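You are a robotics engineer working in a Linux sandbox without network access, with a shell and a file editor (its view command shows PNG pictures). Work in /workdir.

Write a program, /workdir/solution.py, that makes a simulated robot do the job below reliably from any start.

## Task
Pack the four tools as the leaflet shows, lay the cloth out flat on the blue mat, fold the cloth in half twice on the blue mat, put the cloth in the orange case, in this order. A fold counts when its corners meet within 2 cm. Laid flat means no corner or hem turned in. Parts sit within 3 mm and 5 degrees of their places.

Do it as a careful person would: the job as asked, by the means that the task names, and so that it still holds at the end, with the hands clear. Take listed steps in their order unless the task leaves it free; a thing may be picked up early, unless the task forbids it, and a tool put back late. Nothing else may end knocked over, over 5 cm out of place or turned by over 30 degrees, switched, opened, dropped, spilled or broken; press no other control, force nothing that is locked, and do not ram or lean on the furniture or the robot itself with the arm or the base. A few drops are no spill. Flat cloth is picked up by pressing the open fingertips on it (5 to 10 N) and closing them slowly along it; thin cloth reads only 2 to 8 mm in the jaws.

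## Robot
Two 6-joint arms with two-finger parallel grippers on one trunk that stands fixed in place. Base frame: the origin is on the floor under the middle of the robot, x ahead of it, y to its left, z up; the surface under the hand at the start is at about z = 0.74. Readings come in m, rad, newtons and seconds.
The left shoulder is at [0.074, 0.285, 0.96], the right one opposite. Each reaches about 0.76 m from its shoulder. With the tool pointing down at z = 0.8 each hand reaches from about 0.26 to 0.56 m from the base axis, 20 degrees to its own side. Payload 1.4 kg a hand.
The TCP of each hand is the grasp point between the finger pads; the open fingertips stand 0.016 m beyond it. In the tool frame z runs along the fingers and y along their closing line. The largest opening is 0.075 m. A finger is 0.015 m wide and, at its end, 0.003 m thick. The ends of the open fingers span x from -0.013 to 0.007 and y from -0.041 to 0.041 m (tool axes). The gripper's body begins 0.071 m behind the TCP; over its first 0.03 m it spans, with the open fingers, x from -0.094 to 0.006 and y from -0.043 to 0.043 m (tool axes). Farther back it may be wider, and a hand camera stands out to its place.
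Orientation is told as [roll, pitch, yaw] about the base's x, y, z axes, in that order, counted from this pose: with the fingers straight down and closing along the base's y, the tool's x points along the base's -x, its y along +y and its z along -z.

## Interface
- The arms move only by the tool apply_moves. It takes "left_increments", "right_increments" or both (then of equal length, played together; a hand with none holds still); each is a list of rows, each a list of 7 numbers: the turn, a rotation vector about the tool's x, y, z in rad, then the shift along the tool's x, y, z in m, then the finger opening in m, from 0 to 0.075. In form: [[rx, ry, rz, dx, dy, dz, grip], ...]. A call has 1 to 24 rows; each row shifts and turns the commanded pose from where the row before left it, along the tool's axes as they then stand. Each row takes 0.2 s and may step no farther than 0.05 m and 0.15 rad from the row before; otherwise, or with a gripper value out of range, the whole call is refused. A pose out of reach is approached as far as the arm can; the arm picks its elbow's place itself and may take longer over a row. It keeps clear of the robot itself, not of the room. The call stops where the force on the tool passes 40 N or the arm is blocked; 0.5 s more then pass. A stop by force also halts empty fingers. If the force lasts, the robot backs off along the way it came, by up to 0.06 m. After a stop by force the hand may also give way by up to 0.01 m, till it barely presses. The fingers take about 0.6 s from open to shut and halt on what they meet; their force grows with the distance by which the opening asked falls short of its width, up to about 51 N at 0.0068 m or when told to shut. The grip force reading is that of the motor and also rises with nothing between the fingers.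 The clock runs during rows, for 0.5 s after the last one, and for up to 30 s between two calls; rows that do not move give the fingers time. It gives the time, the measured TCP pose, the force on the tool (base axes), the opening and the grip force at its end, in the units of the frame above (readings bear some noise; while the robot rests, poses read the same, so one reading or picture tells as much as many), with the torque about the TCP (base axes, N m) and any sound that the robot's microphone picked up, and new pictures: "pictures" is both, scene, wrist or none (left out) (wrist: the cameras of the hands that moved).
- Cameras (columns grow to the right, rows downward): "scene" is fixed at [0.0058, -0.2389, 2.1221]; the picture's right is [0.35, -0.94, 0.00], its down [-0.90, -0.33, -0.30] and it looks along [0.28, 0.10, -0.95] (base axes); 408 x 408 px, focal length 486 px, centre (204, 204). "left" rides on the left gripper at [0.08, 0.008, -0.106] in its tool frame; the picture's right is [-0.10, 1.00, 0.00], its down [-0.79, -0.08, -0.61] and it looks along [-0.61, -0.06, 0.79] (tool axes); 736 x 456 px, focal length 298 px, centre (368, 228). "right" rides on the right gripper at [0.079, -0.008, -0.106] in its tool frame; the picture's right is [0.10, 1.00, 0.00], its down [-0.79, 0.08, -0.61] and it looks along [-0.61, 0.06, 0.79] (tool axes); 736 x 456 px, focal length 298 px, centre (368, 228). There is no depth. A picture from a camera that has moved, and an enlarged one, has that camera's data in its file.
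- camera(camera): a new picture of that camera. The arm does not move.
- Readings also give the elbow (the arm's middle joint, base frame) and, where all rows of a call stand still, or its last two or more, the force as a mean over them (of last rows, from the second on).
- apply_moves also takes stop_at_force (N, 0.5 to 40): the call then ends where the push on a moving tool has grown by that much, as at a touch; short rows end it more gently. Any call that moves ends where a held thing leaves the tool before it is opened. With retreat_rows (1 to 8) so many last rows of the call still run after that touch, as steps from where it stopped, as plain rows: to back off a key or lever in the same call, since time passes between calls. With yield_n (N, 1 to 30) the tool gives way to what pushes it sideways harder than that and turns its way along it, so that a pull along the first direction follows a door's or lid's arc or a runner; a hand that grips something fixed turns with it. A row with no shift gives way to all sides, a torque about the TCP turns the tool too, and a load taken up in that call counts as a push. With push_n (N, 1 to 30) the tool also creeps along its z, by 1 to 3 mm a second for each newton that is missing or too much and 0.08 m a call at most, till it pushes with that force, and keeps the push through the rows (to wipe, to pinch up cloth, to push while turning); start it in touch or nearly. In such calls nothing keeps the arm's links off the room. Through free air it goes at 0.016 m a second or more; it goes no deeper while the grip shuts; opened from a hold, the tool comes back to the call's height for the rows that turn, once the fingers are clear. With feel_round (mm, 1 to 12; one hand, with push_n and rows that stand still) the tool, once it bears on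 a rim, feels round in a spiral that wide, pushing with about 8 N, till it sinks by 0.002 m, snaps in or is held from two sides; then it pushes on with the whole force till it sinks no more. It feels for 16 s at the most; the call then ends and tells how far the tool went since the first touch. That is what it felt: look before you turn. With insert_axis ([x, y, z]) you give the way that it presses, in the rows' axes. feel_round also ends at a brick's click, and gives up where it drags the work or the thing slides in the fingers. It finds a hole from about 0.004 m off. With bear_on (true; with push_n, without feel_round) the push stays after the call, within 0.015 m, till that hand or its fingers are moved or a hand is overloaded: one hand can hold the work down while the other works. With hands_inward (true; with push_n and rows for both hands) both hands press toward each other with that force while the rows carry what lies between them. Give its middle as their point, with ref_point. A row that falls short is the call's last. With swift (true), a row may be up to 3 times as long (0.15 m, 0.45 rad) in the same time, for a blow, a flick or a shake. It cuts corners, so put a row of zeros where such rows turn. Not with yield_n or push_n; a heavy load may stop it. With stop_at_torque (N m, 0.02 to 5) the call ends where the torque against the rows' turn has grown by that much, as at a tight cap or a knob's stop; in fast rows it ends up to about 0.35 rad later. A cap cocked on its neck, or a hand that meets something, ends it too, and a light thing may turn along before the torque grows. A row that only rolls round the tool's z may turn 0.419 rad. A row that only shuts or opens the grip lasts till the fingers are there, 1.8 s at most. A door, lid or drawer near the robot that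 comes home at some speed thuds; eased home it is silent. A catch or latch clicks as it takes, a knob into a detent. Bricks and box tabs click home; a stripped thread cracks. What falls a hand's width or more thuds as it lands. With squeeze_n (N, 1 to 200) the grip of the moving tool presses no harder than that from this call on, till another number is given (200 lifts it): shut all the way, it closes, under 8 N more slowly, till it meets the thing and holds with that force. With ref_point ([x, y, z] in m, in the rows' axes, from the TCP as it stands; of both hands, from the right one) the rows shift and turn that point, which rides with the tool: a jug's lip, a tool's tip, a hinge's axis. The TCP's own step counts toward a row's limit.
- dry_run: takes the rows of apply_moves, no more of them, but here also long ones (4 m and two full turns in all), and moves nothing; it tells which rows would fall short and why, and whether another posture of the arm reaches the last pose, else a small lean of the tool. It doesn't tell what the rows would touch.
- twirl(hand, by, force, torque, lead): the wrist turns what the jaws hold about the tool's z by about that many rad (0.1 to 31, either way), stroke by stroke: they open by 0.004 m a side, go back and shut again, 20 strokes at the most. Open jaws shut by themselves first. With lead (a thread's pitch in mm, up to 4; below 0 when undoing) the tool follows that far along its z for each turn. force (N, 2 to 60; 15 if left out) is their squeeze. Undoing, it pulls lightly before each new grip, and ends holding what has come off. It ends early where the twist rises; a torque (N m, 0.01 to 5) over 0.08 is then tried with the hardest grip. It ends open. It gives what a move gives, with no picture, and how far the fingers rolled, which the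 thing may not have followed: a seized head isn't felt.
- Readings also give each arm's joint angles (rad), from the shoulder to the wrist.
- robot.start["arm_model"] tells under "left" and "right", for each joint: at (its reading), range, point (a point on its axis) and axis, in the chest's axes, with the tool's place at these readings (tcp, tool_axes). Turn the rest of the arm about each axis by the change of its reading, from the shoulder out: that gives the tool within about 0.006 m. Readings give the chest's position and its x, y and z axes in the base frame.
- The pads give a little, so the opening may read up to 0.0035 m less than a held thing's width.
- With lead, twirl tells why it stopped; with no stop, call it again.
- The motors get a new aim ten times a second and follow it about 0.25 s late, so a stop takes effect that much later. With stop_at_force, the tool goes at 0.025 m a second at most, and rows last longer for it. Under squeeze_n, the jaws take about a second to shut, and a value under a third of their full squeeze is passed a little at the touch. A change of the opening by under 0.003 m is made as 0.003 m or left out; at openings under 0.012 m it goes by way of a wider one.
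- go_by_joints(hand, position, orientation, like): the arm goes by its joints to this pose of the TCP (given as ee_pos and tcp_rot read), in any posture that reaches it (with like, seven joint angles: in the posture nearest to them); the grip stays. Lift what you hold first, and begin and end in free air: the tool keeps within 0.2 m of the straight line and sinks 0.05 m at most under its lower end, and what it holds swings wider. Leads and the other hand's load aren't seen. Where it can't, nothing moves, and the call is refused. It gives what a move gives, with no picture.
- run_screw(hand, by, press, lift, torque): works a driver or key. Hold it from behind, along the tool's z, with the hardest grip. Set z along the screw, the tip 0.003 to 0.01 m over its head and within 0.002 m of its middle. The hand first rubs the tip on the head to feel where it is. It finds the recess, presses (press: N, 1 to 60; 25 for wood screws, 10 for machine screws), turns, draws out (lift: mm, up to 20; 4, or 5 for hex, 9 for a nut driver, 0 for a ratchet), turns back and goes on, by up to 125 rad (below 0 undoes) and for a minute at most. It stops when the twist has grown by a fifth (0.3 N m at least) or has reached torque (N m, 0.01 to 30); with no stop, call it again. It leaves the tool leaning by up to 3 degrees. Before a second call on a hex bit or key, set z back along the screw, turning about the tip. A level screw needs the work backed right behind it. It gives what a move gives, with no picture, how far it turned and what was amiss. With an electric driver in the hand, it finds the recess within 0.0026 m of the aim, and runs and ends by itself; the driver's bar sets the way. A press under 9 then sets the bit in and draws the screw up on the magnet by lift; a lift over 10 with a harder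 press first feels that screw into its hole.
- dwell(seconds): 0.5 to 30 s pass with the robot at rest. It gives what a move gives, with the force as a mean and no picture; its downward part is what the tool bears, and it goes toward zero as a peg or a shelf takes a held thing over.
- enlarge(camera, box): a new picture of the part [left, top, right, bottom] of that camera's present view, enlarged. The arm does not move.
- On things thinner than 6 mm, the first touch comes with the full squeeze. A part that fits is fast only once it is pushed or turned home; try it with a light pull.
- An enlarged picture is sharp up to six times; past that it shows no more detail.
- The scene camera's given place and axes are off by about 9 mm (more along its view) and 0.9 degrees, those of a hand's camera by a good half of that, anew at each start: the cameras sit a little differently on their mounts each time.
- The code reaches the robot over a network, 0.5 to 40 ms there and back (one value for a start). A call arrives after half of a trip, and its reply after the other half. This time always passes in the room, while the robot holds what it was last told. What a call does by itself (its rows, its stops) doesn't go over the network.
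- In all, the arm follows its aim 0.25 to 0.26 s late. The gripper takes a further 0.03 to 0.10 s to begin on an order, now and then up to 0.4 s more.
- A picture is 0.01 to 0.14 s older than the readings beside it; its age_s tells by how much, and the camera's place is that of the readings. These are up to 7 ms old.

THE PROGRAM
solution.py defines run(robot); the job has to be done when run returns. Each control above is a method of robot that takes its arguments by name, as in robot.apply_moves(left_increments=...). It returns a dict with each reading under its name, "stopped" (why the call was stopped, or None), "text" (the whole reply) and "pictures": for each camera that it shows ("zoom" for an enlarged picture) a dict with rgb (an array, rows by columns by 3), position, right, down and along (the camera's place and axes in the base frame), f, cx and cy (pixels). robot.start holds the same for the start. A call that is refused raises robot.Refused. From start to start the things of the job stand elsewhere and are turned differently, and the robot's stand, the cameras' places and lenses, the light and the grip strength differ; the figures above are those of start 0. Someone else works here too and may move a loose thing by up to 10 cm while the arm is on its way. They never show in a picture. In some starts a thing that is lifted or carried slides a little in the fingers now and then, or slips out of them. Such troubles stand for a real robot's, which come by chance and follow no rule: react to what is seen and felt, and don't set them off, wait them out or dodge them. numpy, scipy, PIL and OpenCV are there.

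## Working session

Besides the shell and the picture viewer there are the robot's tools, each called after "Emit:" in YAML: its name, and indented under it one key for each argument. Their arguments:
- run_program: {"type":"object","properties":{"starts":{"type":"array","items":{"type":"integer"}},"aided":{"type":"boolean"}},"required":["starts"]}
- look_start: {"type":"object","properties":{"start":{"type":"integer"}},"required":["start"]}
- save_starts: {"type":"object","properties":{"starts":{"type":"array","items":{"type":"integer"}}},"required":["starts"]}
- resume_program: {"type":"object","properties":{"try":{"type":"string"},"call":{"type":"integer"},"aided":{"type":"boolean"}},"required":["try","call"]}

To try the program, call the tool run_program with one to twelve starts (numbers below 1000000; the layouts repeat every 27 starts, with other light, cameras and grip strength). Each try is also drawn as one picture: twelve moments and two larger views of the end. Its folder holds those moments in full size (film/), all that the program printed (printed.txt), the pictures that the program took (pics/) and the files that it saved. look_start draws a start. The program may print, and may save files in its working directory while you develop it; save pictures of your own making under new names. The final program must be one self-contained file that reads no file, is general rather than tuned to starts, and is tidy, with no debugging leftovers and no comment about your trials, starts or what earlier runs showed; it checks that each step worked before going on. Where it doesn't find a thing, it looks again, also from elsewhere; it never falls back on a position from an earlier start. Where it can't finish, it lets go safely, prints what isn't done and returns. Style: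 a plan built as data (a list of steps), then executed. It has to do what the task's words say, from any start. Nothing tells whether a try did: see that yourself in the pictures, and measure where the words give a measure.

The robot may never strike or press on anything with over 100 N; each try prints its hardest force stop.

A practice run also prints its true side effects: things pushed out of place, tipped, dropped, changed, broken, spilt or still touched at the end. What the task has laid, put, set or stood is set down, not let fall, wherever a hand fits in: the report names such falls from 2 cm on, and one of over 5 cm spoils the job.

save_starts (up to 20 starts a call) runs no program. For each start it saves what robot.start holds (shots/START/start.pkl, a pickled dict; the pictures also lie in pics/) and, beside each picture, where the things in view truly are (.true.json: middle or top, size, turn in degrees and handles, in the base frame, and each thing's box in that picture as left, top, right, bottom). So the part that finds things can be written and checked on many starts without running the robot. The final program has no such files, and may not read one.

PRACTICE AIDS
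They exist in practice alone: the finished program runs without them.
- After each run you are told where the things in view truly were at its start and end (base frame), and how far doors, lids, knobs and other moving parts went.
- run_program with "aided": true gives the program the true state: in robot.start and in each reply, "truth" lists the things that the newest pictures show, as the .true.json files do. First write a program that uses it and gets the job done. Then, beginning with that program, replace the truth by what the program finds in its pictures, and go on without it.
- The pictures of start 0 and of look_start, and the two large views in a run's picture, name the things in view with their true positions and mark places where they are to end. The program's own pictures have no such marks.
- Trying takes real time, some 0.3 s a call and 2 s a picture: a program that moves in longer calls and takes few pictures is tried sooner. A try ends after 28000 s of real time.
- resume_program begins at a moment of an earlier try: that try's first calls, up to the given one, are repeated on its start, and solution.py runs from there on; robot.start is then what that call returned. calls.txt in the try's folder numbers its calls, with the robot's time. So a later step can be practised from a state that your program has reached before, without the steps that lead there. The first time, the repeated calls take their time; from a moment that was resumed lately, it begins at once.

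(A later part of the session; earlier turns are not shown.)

```bash
cd /workdir/dev; cat src/20_vision.py src/30_arm.py
```

```text
# ---------------------------------------------------------------- pictures

class View:
    """A picture with the best known pose of its camera."""

    def __init__(self, picture, gain=None):
        rgb = picture["rgb"].astype(np.float32)
        self.gain = white_balance(rgb) if gain is None else gain
        self.rgb = cv2.GaussianBlur(rgb * self.gain, (0, 0), 0.7)
        self.size = np.array(rgb.shape[1::-1])
        self.f = float(picture["f"])
        self.centre = np.array([picture["cx"], picture["cy"]], float) - 0.5
        self.p = np.array(picture["position"], float)
        self.R = Rotation.from_matrix(np.array([picture[k] for k in ("right", "down", "along")]).T).as_matrix()
        self.blocked = np.zeros(rgb.shape[:2], bool)

    def pixels(self, points):
        x = (np.asarray(points) - self.p) @ self.R
        return self.f * x[..., :2] / np.maximum(x[..., 2:], 1e-3) + self.centre

    def sight(self, pixels):
        """Lines of sight in the camera's axes, with a depth of one."""
        return at((np.asarray(pixels, float) - self.centre) / self.f, 1.0)

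    def on_level(self, pixels, z):
        rays = self.sight(pixels) @ self.R.T
        return self.p + rays * ((z - self.p[2]) / np.minimum(rays[..., 2], -1e-3))[..., None]

    def sample(self, image, pixels, outside=0.0):
        where = [pixels[..., 1], pixels[..., 0]]
        if image.ndim == 3:
            return np.stack([self.sample(image[..., k], pixels, outside) for k in range(image.shape[2])], -1)
        return ndimage.map_coordinates(image.view(np.uint8) if image.dtype == bool else image, where,
                                       output=np.float32, order=1, cval=outside)

    def free(self, pixels):
        return self.sample(self.blocked, pixels, 1.0) < 0.01

    def shadow(self, solids):
        """The mask of the pixels that convex solids cover."""
        mask = np.zeros(self.size[::-1], np.uint8)
        for solid in solids:
            depth = (solid - self.p) @ self.R[:, 2] - 0.005
            front, back = np.flatnonzero(depth > 0), np.flatnonzero(depth <= 0)
            cuts = [solid[i] + (solid[j] - solid[i]) * depth[i] / (depth[i] - depth[j]) for i in front for j in back]
            if len(front):
                corners = np.clip(self.pixels(np.vstack([solid[front]] + cuts)), -3e4, 3e4)
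                cv2.fillConvexPoly(mask, cv2.convexHull(np.round(corners).astype(np.int32)), 1)
        return mask > 0

    def shift(self, twist):
        self.p = self.p + twist[:3]
        self.R = exp_rot(twist[3:]) @ self.R


def white_balance(rgb):
    """Channel gains that make the table and the walls a neutral grey."""
    px = rgb[::4, ::4].reshape(-1, 3)
    px = px[(px.min(1) > 60) & (px.max(1) < 245)]
    gain = np.ones(3, np.float32)
    for spread in (0.3, 0.15):
        scaled = px * gain
        grey = px[np.ptp(scaled, axis=1) < spread * scaled.max(1)]
        if len(grey) > 50:
            gain = 1 / np.median(grey / grey.mean(1, keepdims=True), 0)
    return gain.astype(np.float32)


def contrast(a, b):
    return (a - b) / (a + b + 10)


def is_mat(rgb):
    r, g, b = np.moveaxis(rgb, -1, 0)
    return (contrast(b, r) > 0.22) & (contrast(g, r) > 0.09) & (b > 40)


def is_table(rgb):
    return (rgb.min(-1) > 62) & (np.ptp(rgb, axis=-1) < 0.22 * rgb.max(-1))


def is_cloth(rgb):
    r, g, b = np.moveaxis(rgb, -1, 0)
    return (contrast(g, b) > 0.2) & (g > 0.72 * r) & (g < 1.15 * r)


def is_orange(rgb):
    r, g, b = np.moveaxis(rgb, -1, 0)
    return (contrast(r, b) > 0.25) & (g < 0.7 * r) & (g - b > 0.14 * (r - b))


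def grown(mask, pixels):
    """A mask grown by so many pixels, or shrunk if they are below zero."""
    size = 2 * int(round(abs(pixels))) + 1
    disc = cv2.getStructuringElement(cv2.MORPH_ELLIPSE, (size, size))
    return (cv2.dilate if pixels > 0 else cv2.erode)(mask.astype(np.uint8), disc) > 0


def patches(mask, least):
    """The connected patches of a mask with at least so many pixels, largest first."""
    count, labels, stats, _ = cv2.connectedComponentsWithStats(mask.astype(np.uint8))
    order = sorted(range(1, count), key=lambda i: -stats[i, 4])
    return [labels == i for i in order if stats[i, 4] >= least]


def outline(mask, step=1):
    """Outer boundary pixels of a mask and their outward normals."""
    contours, _ = cv2.findContours(mask.astype(np.uint8), cv2.RETR_EXTERNAL, cv2.CHAIN_APPROX_NONE)
    if not contours:
        return np.zeros((0, 2)), np.zeros((0, 2))
    points = np.vstack([c[::step, 0] for c in contours])
    soft = cv2.GaussianBlur(mask.astype(np.float32), (0, 0), 2.5)
    slope = np.dstack([cv2.Sobel(soft, cv2.CV_32F, 1, 0), cv2.Sobel(soft, cv2.CV_32F, 0, 1)])
    return points.astype(float), -unit(slope[points[:, 1], points[:, 0]])


def steepest(profiles, offsets):
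    """Where along each profile its values fall fastest, and by how much they fall there."""
    fall = profiles[:, :-1] - profiles[:, 1:]
    middles = (offsets[:-1] + offsets[1:]) / 2
    near = np.abs(middles - middles[fall.argmax(1)][:, None]) <= 4 * (offsets[1] - offsets[0])
    weights = np.maximum(fall - 0.3 * fall.max(1, keepdims=True), 0) * near
    return weights @ middles / (weights.sum(1) + 1e-9), (fall * near).sum(1)


def mat_border(view):
    """Pixels where the mat meets the bare table, and their outward normals."""
    mask = sum(patches(is_mat(view.rgb) & ~view.blocked, 600), np.zeros(view.blocked.shape, int))
    points, normals = outline(mask, 3)
    offsets = np.arange(-5, 5.1, 0.5)
    line = points[:, None] + offsets[:, None] * normals[:, None]
    colours = view.sample(view.rgb, line)
    good = is_table(colours[:, -3:].mean(1)) & view.free(line).all(1)
    shift, _ = steepest(colours[..., 2] - colours[..., 0], offsets)
    return (points + shift[:, None] * normals)[good], normals[good]


def border_on_table(view, border):
    points, normals = border
    spots = view.on_level(points, MAT_Z)[:, :2]
    ahead = view.on_level(points + left_of(normals), MAT_Z)[:, :2]
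    return spots, left_of(unit(ahead - spots))


def find_mat(views):
    """The mat's rough pose (x, y, yaw), or None if too little of its border is in view."""
    spots, normals = map(np.vstack, zip(*[border_on_table(v, mat_border(v)) for v in views]))
    near = norm(spots) < 1.0
    spots, normals = spots[near], normals[near]
    if len(spots) < 40:
        return None
    yaw = np.angle(np.exp(4j * np.arctan2(normals[:, 1], normals[:, 0])).sum()) / 4
    middle = []
    for axis, half in zip((along(yaw), left_of(along(yaw))), MAT_HALF):
        facing = normals @ axis
        votes = (spots @ axis - np.sign(facing) * half)[np.abs(facing) > 0.97]
        if len(votes) < 15:
            return None
        support = (np.abs(votes - votes[:, None]) < 0.02).sum(1)
        middle.append(np.median(votes[np.abs(votes - votes[support.argmax()]) < 0.05]))
    return np.r_[place((0, 0, yaw), middle), yaw]


def line_misfit(view, sights, starts, ends):
    """Distances (px) of lines of sight from projected edges, and their slopes by the camera's twist."""
    plane = np.cross(starts - view.p, ends - view.p)
    scale = view.f / norm((plane @ view.R)[:, :2])
    rays = sights @ view.R.T
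    slopes = np.hstack([np.cross(rays, ends - starts), np.cross(rays, plane)])
    return (plane * rays).sum(1) * scale, slopes * scale[:, None]


def register(view, mat, spread):
    """Move a view's camera till the mat's border fits; spread is the covariance of its pose before.

    Returns the information matrix and the gradient that the border gives, or None.
    """
    border = mat_border(view)
    if len(border[0]) < 25:
        return None
    corners = at(place(mat, rectangle(MAT_HALF)), MAT_Z)
    outward = -left_of(unit(np.roll(corners, -1, 0) - corners)[:, :2])
    sights = view.sight(border[0])
    prior, moved, before = np.linalg.inv(spread), np.zeros(6), (view.p, view.R)
    first = 3 * view.f * np.sqrt(np.trace(spread[3:, 3:]))
    for scale in np.r_[np.geomspace(max(first / 2, 2), 1, 8), 1, 1]:
        spots, normals = border_on_table(view, border)
        side = (normals @ outward.T).argmax(1)
        misfit, slopes = line_misfit(view, sights, corners[side], corners[(side + 1) % 4])
        weights = ((normals * outward[side]).sum(1) > 0.9) / (1 + (misfit / scale) ** 2) ** 2 / (1.5 * scale) ** 2
        information, gradient = slopes.T @ (slopes * weights[:, None]), slopes.T @ (weights * misfit)
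        step = -np.linalg.solve(information + prior, gradient + prior @ moved)
        view.shift(step)
        moved += step
    if (np.abs(misfit) < 1).sum() < max(25, 0.4 * len(misfit)) or moved @ prior @ moved > 60:
        view.p, view.R = before
        return None
    return information, gradient + information @ step


# ------------------------------------------------------------- calibration

OFFSET, SAG, BASE_SHIFT, BASE_TURN, MOUNT_SHIFT, MOUNT_TURN = (
    slice(0, 6), slice(6, 12), slice(12, 15), slice(15, 18), slice(18, 21), slice(21, 24))
MODEL_MEAN = np.r_[np.zeros(6), np.radians([0, 0.05, 0.1, 0.22, 0.3, 0]), 0, 0, 0, 0, -0.017, 0, np.zeros(6)]
MODEL_SPREAD = np.r_[np.radians([1, 1, 1, 2.5, 2.5, 3]), np.radians([0.01, 0.05, 0.15, 0.2, 0.4, 0.05]),
                     0.025, 0.025, 0.008, 0.006, 0.006, 0.04, [0.006] * 3, [0.008] * 3]
VIEW_SPREAD = np.diag(np.r_[[0.0006] * 3, [0.002] * 3] ** 2)
STIFFNESS = np.array([80, 80, 80, 12, 12, 12.0])
PLAY_BY_TRAVEL = np.radians([-0.12, 0, 0, 0, -0.04, -0.05])
PLAY_BY_WEIGHT = np.radians([0, 0, 0, 0.12, 0.09, 0.1])


class Arm:
    """One arm: its readings, its command, and a model of where its hand and camera truly are."""

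    def __init__(self, hand, start):
        self.hand = hand
        self.model = MODEL_MEAN.copy()
        self.spread = np.diag(MODEL_SPREAD ** 2)
        self.sightings = []
        self.tip_sights = None
        self.travel = np.zeros(6)
        self.q = None
        self.read(start)
        self.command = self.reading
        self.grip = min(self.opening, OPEN)
        camera = View(start["pictures"][hand])
        self.gain = camera.gain
        p, R = self.reading
        self.mount = R.T @ (camera.p - p), R.T @ camera.R

    def read(self, reply):
        hand = self.hand
        self.reading = (np.array(reply[hand + "_ee_pos"], float),
                        Rotation.from_euler("xyz", reply[hand + "_tcp_rot"]).as_matrix() @ DOWN)
        q = inverse(hand, *self.reading)
        if joint_room(q) < -0.05:
            q = np.delete(reply[hand + "_joint angles"], 2)
        if self.q is not None:
            self.travel = np.clip(self.travel + (q - self.q) / 0.003, -1, 1)
        self.q = q
        self.opening = reply[hand + "_opening"]
        self.force = np.array(reply.get(hand + "_mean force", reply[hand + "_contact_force"]), float)

    def slack(self, q, travel):
        torque = gravity_torque(self.hand, q)
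        return (self.model[OFFSET] + self.model[SAG] * torque + PLAY_BY_TRAVEL * travel
                + PLAY_BY_WEIGHT * np.tanh(torque / 0.05))

    def true_pose(self, q, travel=0):
        p, R, points, axes = forward(self.hand, q + self.slack(q, travel))
        turn, base = exp_rot(self.model[BASE_TURN]), shoulder(self.hand)
        shift = base + self.model[BASE_SHIFT] - turn @ base
        return turn @ p + shift, turn @ R, points @ turn.T + shift, axes @ turn.T

    @property
    def pose(self):
        return self.true_pose(self.q, self.travel)[:2]

    def joints_for(self, p, R):
        """The joint readings at which the hand truly has this pose, or None."""
        turn, base = exp_rot(self.model[BASE_TURN]), shoulder(self.hand)
        q = inverse(self.hand, base + turn.T @ (p - base - self.model[BASE_SHIFT]), turn.T @ R)
        return None if q is None else q - self.slack(q - self.model[OFFSET], 0)

    def pressing(self, p, R, newtons):
        """The pose to aim at so that the soft arm, held up at (p, R), presses down with its fingertips."""
        q = self.joints_for(p, R)
        _, _, points, axes = self.true_pose(q)
        torque = np.cross(axes, p + TIP * R[:, 2] - points) @ (-newtons * UP)
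        return self.true_pose(q + torque / STIFFNESS)[:2]

    def leaned(self, tip, R, slack=0.04):
        """The pose with the fingertips at a point that needs the least lean away from the shoulder."""
        side = at(left_of(unit((tip - shoulder(self.hand))[:2])), 0.0)
        for lean in np.arange(0, 1.6, 0.03):
            axes = exp_rot(-lean * side) @ R
            if joint_room(self.joints_for(tip - TIP * axes[:, 2], axes)) > slack:
                return tip - TIP * axes[:, 2], axes
        raise Trouble("a place is out of the %s arm's reach" % self.hand)

    @property
    def tip(self):
        p, R = self.pose
        return p + TIP * R[:, 2]

    def balls(self, q=None):
        return link_balls(*self.true_pose(self.q if q is None else q)[:3])

    def solids(self, with_camera):
        p, R = self.pose
        return [s @ R.T + p for s in finger_solids(self.opening) + HAND_BODY + HAND_CAMERA * with_camera]

    def lens(self):
        """The camera's place and axes in the tool frame."""
        return self.mount[0] + self.model[MOUNT_SHIFT], exp_rot(self.model[MOUNT_TURN]) @ self.mount[1]

    def camera(self, q, travel):
        """The camera's true pose and the slopes of that pose by the model's values."""
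        p, R, points, axes = self.true_pose(q, travel)
        lens_p, lens_R = self.lens()
        eye = p + R @ lens_p
        slopes = np.zeros((6, len(self.model)))
        slopes[:, OFFSET] = np.hstack([np.cross(axes, eye - points), axes]).T
        slopes[:, SAG] = slopes[:, OFFSET] * gravity_torque(self.hand, q)
        slopes[:3, BASE_SHIFT] = np.eye(3)
        slopes[:, BASE_TURN] = np.hstack([np.cross(np.eye(3), eye - points[0]), np.eye(3)]).T
        slopes[:3, MOUNT_SHIFT] = slopes[3:, MOUNT_TURN] = R
        return eye, R @ lens_R, slopes

    def learn(self, view, evidence):
        """Take in a view that was registered on the mat."""
        information, gradient = evidence
        soften = np.linalg.inv(np.eye(6) + information @ VIEW_SPREAD)
        self.sightings.append((self.q, self.travel, view.p, view.R, soften @ information, soften @ gradient))
        self.refit()

    def refit(self):
        for _ in range(3):
            normal = np.diag(MODEL_SPREAD ** -2.0)
            pull = normal @ (self.model - MODEL_MEAN)
            for q, travel, seen_p, seen_R, information, gradient in self.sightings:
                p, R, slopes = self.camera(q, travel)
                gap = np.r_[p - seen_p, log_rot(R @ seen_R.T)]
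                normal += slopes.T @ information @ slopes
                pull += slopes.T @ (information @ gap + gradient)
            self.spread = np.linalg.inv(normal)
            self.model = self.model - self.spread @ pull
```

```bash
cd /workdir/dev; cat src/40_rig.py e3.py e4.py e5.py
```

```text
# ------------------------------------------------------------------ motion

class Rig:
    """Moves and looks in true coordinates."""

    def __init__(self, robot):
        self.robot = robot
        self.arms = {hand: Arm(hand, robot.start) for hand in SIDE}
        self.mat = None
        self.blocks = {"platform": Block((0, 0, 0), (0.155, 0.47), 0.865, 0.79),
                       "trunk": Block((0, 0, 0), (0.11, 0.17), 1.05, 0.79)}
        self.reply = robot.start
        DBG.start(self)  #dbg

    def send(self, rows, **options):
        """Play rows for one or both hands; tell whether all of them ran."""
        count = len(next(iter(rows.values())))
        for first in range(0, count, 24):
            chunk = {hand + "_increments": rows[hand][first:first + 24] for hand in rows}
            self.reply = self.robot.apply_moves(pictures="none", **chunk, **options)
            for arm in self.arms.values():
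                arm.read(self.reply)
            if self.reply["stopped"] or any("out of reach" in key for key in self.reply):
                return False
        return True

    def follow(self, tracks, rest=0, **options):
        """Follow lists of (reading position, reading axes, opening), one list a hand."""
        rows = {}
        for hand, track in tracks.items():
            arm = self.arms[hand]
            rows[hand] = []
            for p, R, grip in track + track[-1:] * rest:
                last_p, last_R = arm.command
                rows[hand].append([*map(float, log_rot(last_R.T @ R)), *map(float, last_R.T @ (p - last_p)),
                                   float(np.clip(grip, 0, OPEN))])
                arm.command, arm.grip = (p, R), grip
        complete = self.send(rows, **options)
        if not complete:
            for hand in tracks:
                self.arms[hand].command = self.arms[hand].reading
        return complete

    def curve(self, hand, p, R, by_joints):
        """The way from the present command to a true pose, as a function on [0, 1]."""
        arm = self.arms[hand]
        start_p, start_R = arm.command
        if p is None:
            return lambda u: (start_p, start_R)
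        q = arm.joints_for(np.asarray(p, float), R)
        if joint_room(q) < 0:
            raise Trouble("a pose is out of the %s arm's reach" % hand)
        end_p, end_R = forward(hand, q)[:2]
        turn = log_rot(start_R.T @ end_R)

        def straight(u):
            return start_p + u * (end_p - start_p), start_R @ exp_rot(u * turn)

        if not by_joints and all(joint_room(inverse(hand, *straight(u))) > 0 for u in np.linspace(0.1, 0.9, 9)):
            return straight
        start_q = inverse(hand, start_p, start_R)
        start_q = arm.q if start_q is None else start_q
        return lambda u: forward(hand, start_q + u * (q - start_q))[:2]

    def move(self, goals, step=0.04, turn=0.14, rows=1, by_joints=False, **options):
        """Take hands to true poses; goals maps a hand to (position, axes, opening), None keeping a value."""
        curves = {hand: self.curve(hand, p, R, by_joints) for hand, (p, R, _) in goals.items()}
        for curve in curves.values():
            poses = [curve(u) for u in np.linspace(0, 1, 11)]
            for (p, R), (next_p, next_R) in zip(poses, poses[1:]):
                rows = max(rows, 10 * norm(next_p - p) / step, 10 * norm(log_rot(R.T @ next_R)) / turn)
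        shares = np.linspace(0, 1, int(np.ceil(rows)) + 1)[1:]
        tracks = {}
        for hand, (_, _, grip) in goals.items():
            before = self.arms[hand].grip
            grip = before if grip is None else grip
            tracks[hand] = [(*curves[hand](u), before + u * (grip - before)) for u in shares]
        return self.follow(tracks, **options)

    def go(self, hand, p=None, R=None, grip=None, **options):
        return self.move({hand: (p, R, grip)}, **options)

    def settle(self, hand, p, R, within=0.0008, tries=4):
        """Correct the command till the hand truly rests at a pose."""
        arm = self.arms[hand]
        for _ in range(tries):
            now_p, now_R = arm.pose
            turn = log_rot(R @ now_R.T)
            DBG.log("settle", hand, np.round((p - now_p) * 1000, 1), np.round(np.degrees(turn), 1))  #dbg
            if norm(p - now_p) < within and norm(turn) < 0.015:
                break
            command_p, command_R = arm.command
            share = min(0.9, 0.03 / (norm(p - now_p) + 1e-9), 0.1 / (norm(turn) + 1e-9))
            self.follow({hand: [(command_p + share * (p - now_p), exp_rot(share * turn) @ command_R, arm.grip)]})

    def look(self, hand, window=None, learn=True):
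        """A picture from a hand's camera, placed by the arm's model and, where it shows, by the mat."""
        arm = self.arms[hand]
        if window is None:
            picture = self.robot.camera(camera=hand)["pictures"][hand]
        else:
            picture = self.robot.enlarge(camera=hand, box=[int(round(b)) for b in window])["pictures"]["zoom"]
        view = View(picture, arm.gain)
        view.p, view.R, slopes = arm.camera(arm.q, arm.travel)
        other = self.arms[OTHER[hand]]
        links = [centre + box(*[(-radius, radius)] * 3) * 0.8 for centre, radius in zip(*other.balls())][7:]
        view.blocked = grown(view.shadow(arm.solids(False) + other.solids(True) + links + [PLATFORM]), view.f / 45)
        if learn and window is None and self.mat is not None:
            before = view.p, view.R  #dbg
            evidence = register(view, self.mat, slopes @ arm.spread @ slopes.T + 2 * VIEW_SPREAD)
            DBG.log("register", hand, evidence is not None, np.round((view.p - before[0]) * 1000, 1), np.round(np.degrees(log_rot(view.R @ before[1].T)), 2))  #dbg
            if evidence:
                arm.learn(view, evidence)
        DBG.view(hand, view, picture)  #dbg
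        return view

    def room(self, hand, q, opening, skip=(), other_q=None):
        """The least gap between an arm in a posture and the things around it, the table apart."""
        p, R, joints, _ = self.arms[hand].true_pose(q)
        centres, radii = link_balls(p, R, joints)
        points = np.vstack([hand_points(int(round(opening * 1000))) @ R.T + p, centres[10:]])
        margins = np.r_[np.zeros(len(points) - len(radii[10:])), radii[10:]]
        gaps = [(block.distance(points) - margins).min() for name, block in self.blocks.items() if name not in skip]
        own = np.vstack([np.linspace(joints[0] - 0.09 * UP, joints[0], 3), np.linspace(joints[1], joints[2], 6)])
        gaps.append((norm(centres[:7, None] - own) - radii[:7, None]).min() - 0.04)
        if OTHER[hand] not in skip:
            others, other_radii = self.arms[OTHER[hand]].balls(other_q)
            gaps.append((norm(centres[:, None] - others) - radii[:, None] - other_radii).min())
        return min(gaps)

    def fits(self, hand, p, R, opening=None, gap=0.01, slack=0.06, **options):
        """The joint readings for a true pose if it is well within reach and clear of things, else None."""
        arm = self.arms[hand]
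        q = arm.joints_for(np.asarray(p, float), R)
        if joint_room(q) < slack or self.room(hand, q, arm.grip if opening is None else opening, **options) < gap:
            return None
        return q

    def viewpoint(self, hand, points, distances, upright=1.0, away_from=(), lowest=0.84, count=4000):
        """A tool pose from which the hand's camera sees points well, from other directions than the given eyes."""
        arm = self.arms[hand]
        points = np.asarray(points, float)
        middle = points.mean(0)
        lens_p, lens_R = arm.lens()
        draw = np.random.default_rng(len(away_from)).uniform
        heading = bearing(middle - shoulder(hand)) + draw(-1.0, 1.0, count)
        angles = np.c_[heading, -draw(-0.5, 1.2, count), draw(-1.3, 1.3, count) * draw(0, 1, count)]
        axes = Rotation.from_euler("ZYZ", angles).as_matrix() @ DOWN
        camera = View({"rgb": np.zeros((456, 736, 3)), "f": 297.6, "cx": 368, "cy": 228, "position": lens_p,
                       **dict(zip(("right", "down", "along"), lens_R.T))}, 1.0)
        camera.blocked = grown(camera.shadow(finger_solids(arm.grip) + HAND_BODY), 12)
        spot = lens_p + unit(camera.sight(draw((200, 30), (536, 260), (count, 2))) @ lens_R.T) * draw(
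            *distances, (count, 1))
        tcp = middle - np.einsum("nij,nj->ni", axes, spot)
        eyes = tcp + axes @ lens_p
        pixels = camera.pixels(np.einsum("nji,nmj->nmi", axes, points - tcp[:, None]))
        seen = camera.free(pixels) & ((pixels > 12) & (pixels < camera.size - 12)).all(-1)
        rays = unit(points - eyes[:, None])
        ledge = (PLATFORM[-1, 2] - eyes[:, None, 2]) / np.minimum(rays[..., 2], -1e-3)
        seen &= (eyes[:, None, 0] + ledge * rays[..., 0] > PLATFORM[-1, 0] + 0.01) | (points[:, 2] > PLATFORM[-1, 2])
        for centre, radius in zip(*self.arms[OTHER[hand]].balls()):
            depth = np.einsum("nmi,ni->nm", rays, centre - eyes)
            seen &= (norm(centre - eyes)[:, None] ** 2 - depth ** 2 > radius ** 2) | (depth < 0)
        score = (4 * seen.mean(1) + 2 * upright * -rays[..., 2].mean(1) - 0.5 * norm(eyes - middle) / distances[1]
                 - 0.3 * norm(tcp - arm.pose[0]) - 0.1 * np.abs(angles[:, 2]))
        for eye in away_from:
            score += 2 * np.minimum(norm(unit(eyes - middle) - unit(eye - middle)), 0.5)
        for i in np.argsort(-score):
            if tcp[i, 2] > lowest and self.fits(hand, tcp[i], axes[i], gap=0.03) is not None:
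                DBG.log("viewpoint", hand, np.round(tcp[i], 2), np.round(angles[i], 2), seen[i].mean())  #dbg
                return tcp[i], axes[i]
        raise Trouble("no place to look from")

    def travel(self, hand, p, R, grip=None, gap=0.015, **options):
        """Take a hand through free air to a true pose, by a way that keeps clear of things."""
        arm = self.arms[hand]
        start, goal = inverse(hand, *arm.command), arm.joints_for(np.asarray(p, float), R)
        if joint_room(goal) < 0:
            raise Trouble("a pose is out of the %s arm's reach" % hand)
        start = arm.q if start is None else start
        opening = max(arm.grip, grip or 0)

        def free(q):
            return min(self.room(hand, q, opening), arm.true_pose(q)[0][2] - TABLE_Z - 0.02)

        def way(stops):
            postures = np.vstack([np.linspace(a, b, 2 + int(np.abs(b - a).max() / 0.07))[1:]
                                  for a, b in zip(stops, stops[1:])])
            return postures, min(map(free, postures))

        def raised(q, by):
            tcp, axes = arm.true_pose(q)[:2]
            for back in np.linspace(0, 0.8, 9):
                side = at(left_of(unit((tcp - shoulder(hand))[:2])), 0.0)
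                high = arm.joints_for(tcp + by * UP, exp_rot(-back * side) @ axes)
                if joint_room(high) > 0:
                    return high
            return q + [0, -4 * by, 0, 0, 0, 0] if q[1] - 4 * by > JOINT_LOW[1] else q

        need = min(gap, free(start) - 0.003, free(goal) - 0.003)
        best = way([start, goal])
        for by in (0.04, 0.08, 0.13, 0.2):
            up, over = raised(start, by), raised(goal, by)
            for stops in ([start, up, goal], [start, over, goal], [start, up, over, goal]):
                if best[1] < need:
                    best = max(best, way(stops), key=lambda found: found[1])
        DBG.log("travel", hand, len(best[0]), round(best[1], 3), round(need, 3))  #dbg
        if best[1] < min(need, 0):
            raise Trouble("no clear way for the %s arm" % hand)
        fine = np.vstack([np.linspace(a, b, 5)[1:] for a, b in zip(np.vstack([start, best[0]]), best[0])])
        poses = [forward(hand, q)[:2] for q in fine]
        track, last = [], arm.command
        for pose, following in zip(poses, poses[1:] + [None]):
            if not following or norm(following[0] - last[0]) > 0.045 or norm(log_rot(last[1].T @ following[1])) > 0.145:
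                track.append((*pose, arm.grip if grip is None else grip))
                last = pose
        return self.follow({hand: track}, **options)

    def survey(self, hand, points, distances, **options):
        self.travel(hand, *self.viewpoint(hand, points, distances, **options), rest=1)
        return self.look(hand)


VIEWS=[[0.41, 0.04, 0.9, 0.27, 0.5, -0.08],[0.35, 0.15, 0.9, 1.16, 0.52, 0.67],[0.36, 0.34, 0.89, -0.09, -0.21, 0.6],[0.3, 0.19, 0.95, 1.44, -0.1, 0.42],[0.5, 0.26, 0.95, 0.73, 0.24, 0.95],[0.39, 0.3, 0.9, 1.43, 0.63, -0.62]]
def park(rig,h): rig.go(h,[0.3,0.42*SIDE[h],1.0],aim(0.3*SIDE[h],0.3),by_joints=True)
def calibrate(rig,robot,hands=('right','left')):
    rig.mat=m=find_mat([View(robot.start['pictures'][c]) for c in('scene','left','right')])
    if DBG.truth: rig.mat=m=np.r_[DBG.truth['blue mat']['top'][:2],0]
    for h in SIDE: rig.look(h)
    park(rig,'left')
    for h in hands:
        s=SIDE[h]
        for c in VIEWS:
            rig.go(h,[c[0]+0.5*(m[0]-0.41),m[1]*0.8+s*c[1],c[2]],aim(-s*c[3],c[4],-s*c[5]),by_joints=True,rest=1)
            rig.look(h)
        DBG.log(h,np.round(rig.arms[h].model*np.r_[[57.3]*12,[1000]*3,[57.3]*3,[1000]*3,[57.3]*3],1).tolist())
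        if h!=hands[-1]: park(rig,h)
def lookat(rig,h,target,dist,heading,tilt,spin=0,px=(368,120),**k):
    R=aim(heading,tilt,spin);lp,lR=rig.arms[h].lens()
    ray=R@lR@unit([(px[0]-368)/297.6,(px[1]-228)/297.6,1])
    rig.go(h,np.array(target)-dist*ray-R@lp,R,rest=1,**k)
def zoom(rig,h,target,half):
    v=rig.look(h);u=v.pixels(np.array(target));hw=np.array([half,half*456/736]);u=np.clip(u,hw,v.size-hw)
    return rig.look(h,np.r_[u-hw,u+hw])
def cl(tag=''):
    c=DBG.truth['cloth'];C=np.array(c['own_corners']);DBG.log(tag,'cloth',C.tolist(),c['lies_open'],c['top_z'],np.round(norm(C-np.roll(C,1,0)),3));return C
def snap(rig,centre,half=0.35):
    s=View(DBG.scene,1);u=s.pixels(np.array(centre));r=s.f*half/norm(np.array(centre)-s.p)
    r=min(r,203);u=np.clip(u,r,408-r)
    pic=rig.robot.enlarge(camera='scene',box=[int(x) for x in np.r_[u-r,u+r]])['pictures']['zoom'];DBG.view('scene',View(pic,1),pic)
def reach(rig,h,p,closing=None,tilt0=0):
    hd=bearing(np.array(p)-shoulder(h))
    for t in np.arange(tilt0,1.6,0.05):
        for sp in ([0] if closing is None else sorted([wrap(closing-hd-np.pi/2,np.pi)+k*np.pi for k in(-1,0,1)],key=abs)):
            R=aim(hd,t,0) if closing is None else aim(hd+sp,t)
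            if joint_room(rig.arms[h].joints_for(np.array(p),R))>0.08: return R
    raise Trouble('no reach')
def pinch(rig,h,xy,closing=None,w=0.035,z=MAT_Z,push=7):
    p=at(xy,z+TIP);R=reach(rig,h,p,closing);p=at(xy,z)-R@[0,0,TIP]
    rig.go(h,p+[0,0,0.07],R,w)
    rig.go(h,p+[0,0,0.008],R,step=0.02);rig.settle(h,p+[0,0,0.008],R,0.002,2);f0=rig.arms[h].force
    rig.go(h,rows=6,push_n=push);a=rig.arms[h];DBG.log('pressed',np.round((a.pose[0]-p)*1000,1),a.force-f0)
    rig.go(h,grip=0,rows=8,push_n=push,rest=2);DBG.log('shut',np.round((a.pose[0]-p)*1000,1),a.force-f0,a.opening,rig.reply[h+'_grip_force'])
    rig.go(h,p+[0,0,0.05],R,step=0.02);DBG.log('lifted',a.opening,np.round(a.pose[0],3));cl()
    return R
def hold(rig,goals,tilt=0,**k):
    rig.move({h:(np.array(p),reach(rig,h,p,None,tilt),None) for h,p in goals.items()},**k)
def blocks(rig):
    T=DBG.truth;l=T['case leaflet'];rig.blocks['leaflet']=Block([*l['centre'][:2],np.radians(l['yaw']+90)],(0.0965,0.21),1.005,lean=0.4)
    rig.blocks['case']=Block([*T['service case']['centre'][:2],0],(0.143,0.106),0.776)
def grasp_pose(rig,h,tip,out,w,**k):
    """out: wanted bearing of the wide side"""
    hd=bearing(tip-shoulder(h));c=[]
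    for t in np.arange(0,1.0,0.08):
        for d in np.arange(-3.14,3.14,0.157):
            c.append((3*t+min(abs(d),2.0)+abs(np.sin(d))*0.5+2*t*abs(np.sin(out+d-hd)),t,d))
    for _,t,d in sorted(c):
        R=aim(out+d,t*np.sign(np.cos(out+d-hd)));p=tip-R@[0,0,TIP]
        if rig.fits(h,p,R,w,**k) is not None and rig.fits(h,p+[0,0,0.06],R,w,**k) is not None: return p,R
    raise Trouble('no grasp')
def pinch2(rig,h,xy,out,w=0.028,z=MAT_Z,push=7,**k):
    p,R=grasp_pose(rig,h,at(xy,z),out,w,**k);a=rig.arms[h]
    rig.travel(h,p+[0,0,0.06],R,w)
    rig.go(h,p+[0,0,0.008],R,step=0.02);rig.settle(h,p+[0,0,0.008],R,0.002,1);f0=a.force
    rig.go(h,rows=5,push_n=push);DBG.log('pressed',np.round((a.pose[0]-p)*1000,1),a.force-f0,np.round(R[:,0],2))
    rig.go(h,grip=0,rows=6,push_n=push,rest=2);DBG.log('shut',np.round((a.pose[0]-p)*1000,1),a.force-f0,a.opening)
    rig.go(h,p+[0,0,0.04],R,0,step=0.02);DBG.log('lifted',a.opening,np.round(a.pose[0],3));cl()
    return R
def carry(rig,goals,**k):
    g={}
    for h,(p,hd) in goals.items():
        p=np.array(p);b=bearing(p-shoulder(h))
        for t in np.arange(0,1.6,0.05):
            R=aim(b,t,0 if hd is None else np.clip(wrap(hd-b),-1.9,1.9))
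            if joint_room(rig.arms[h].joints_for(p,R))>0.08: break
        g[h]=(p,R,None)
    rig.move(g,**k)
def grid(c,hx,hy,z=MAT_Z): return box(np.linspace(c[0]-hx,c[0]+hx,5),np.linspace(c[1]-hy,c[1]+hy,5),(z,))
def run5(robot):
    rig=Rig(robot);calibrate(rig,robot,('right','left'));T=DBG.truth;m=rig.mat;mid=np.array([m[0],m[1]+0.1,0.85]);blocks(rig)
    DBG.checkpoint()
    C=cl();c=np.array(T['cloth']['centre'])
    v=rig.survey('left',grid(c,0.13,0.13),(0.25,0.45));rig.survey('left',grid(c,0.13,0.13),(0.25,0.45),away_from=[v.p])
    k=np.argmax(norm(C[:,:2]-c[:2])-2*C[:,2]);DBG.log('corner',k)
    pinch2(rig,'left',C[k,:2]+0.016*unit(c[:2]-C[k,:2]),bearing(C[k]-c),z=TABLE_Z);rig.look('left')
    carry(rig,{'left':([0.38,0.35,1.02],None)});carry(rig,{'left':([0.42,m[1]+0.12,1.2],None)},rest=3);cl('hang')
    H=box((0.37,0.47),(m[1]+0.07,m[1]+0.17),(0.85,1.0,1.15));rig.blocks['cloth']=Block([0.42,m[1]+0.12,0],(0,0),1.2,radius=0.08)
    v=rig.survey('right',H,(0.3,0.5),upright=0);rig.survey('right',H,(0.3,0.5),upright=0,away_from=[v.p]);park(rig,'right');del rig.blocks['cloth']
    carry(rig,{'left':([m[0],m[1]-0.1,1.15],None)})
    for y,z in((0,1.03),(0.15,0.88),(0.3,0.775)): carry(rig,{'left':([m[0],m[1]+y,z],1.57 if z<1 else None)},step=0.03)
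    C=cl('laid');snap(rig,mid)
    G=grid([m[0],m[1]+0.07],0.12,0.18)
    v=rig.survey('right',G,(0.3,0.5));rig.survey('right',G,(0.3,0.5),away_from=[v.p])
    DBG.checkpoint(k=k)
    j=max([(k+1)%4,(k+3)%4],key=lambda j:abs(C[j,0]-m[0])+C[j,2]);DBG.log('second',j)
    c=np.array(T['cloth']['centre']);b=unit(unit(C[k,:2]-C[j,:2])+unit(C[(k+2)%4,:2]-C[j,:2])+0.5*unit(c[:2]-C[j,:2]))
    pinch2(rig,'right',C[j,:2]+0.016*b,bearing(-b));rig.look('right')
    carry(rig,{'left':([m[0],m[1]+0.2,0.95],None),'right':([m[0],m[1]-0.02,0.95],None)})
    carry(rig,{'left':([m[0]+0.13,m[1]+0.12,1.12],None),'right':([m[0]+0.13,m[1]-0.12,1.12],None)},rest=3);cl('two');snap(rig,[m[0]+0.13,m[1],0.95])
    for w in(0.13,0.14,0.15):
        carry(rig,{'left':([m[0]+0.13,m[1]+w,1.12],None),'right':([m[0]+0.13,m[1]-w,1.12],None)},rest=1);DBG.log(w,[(a.force,a.opening,np.round(a.pose[0],3)) for a in rig.arms.values()]);cl()
    rig.look('left');rig.look('right');snap(rig,[m[0]+0.13,m[1],0.95]);DBG.checkpoint(k=k,j=j)
    for x,z in((0.15,1.06),(0.05,0.93),(-0.05,0.83),(-0.13,0.765)):
        carry(rig,{'left':([m[0]+x,m[1]+0.14,z],None),'right':([m[0]+x,m[1]-0.14,z],None)},step=0.03);cl()
    rig.move({h:(None,None,0.025) for h in SIDE},rest=3)
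    rig.move({h:(a.pose[0]+[0,0,0.06],a.pose[1],None) for h,a in rig.arms.items()});cl('released')
    park(rig,'left');rig.survey('right',grid(m,0.17,0.17),(0.3,0.55));snap(rig,mid);DBG.checkpoint()
```

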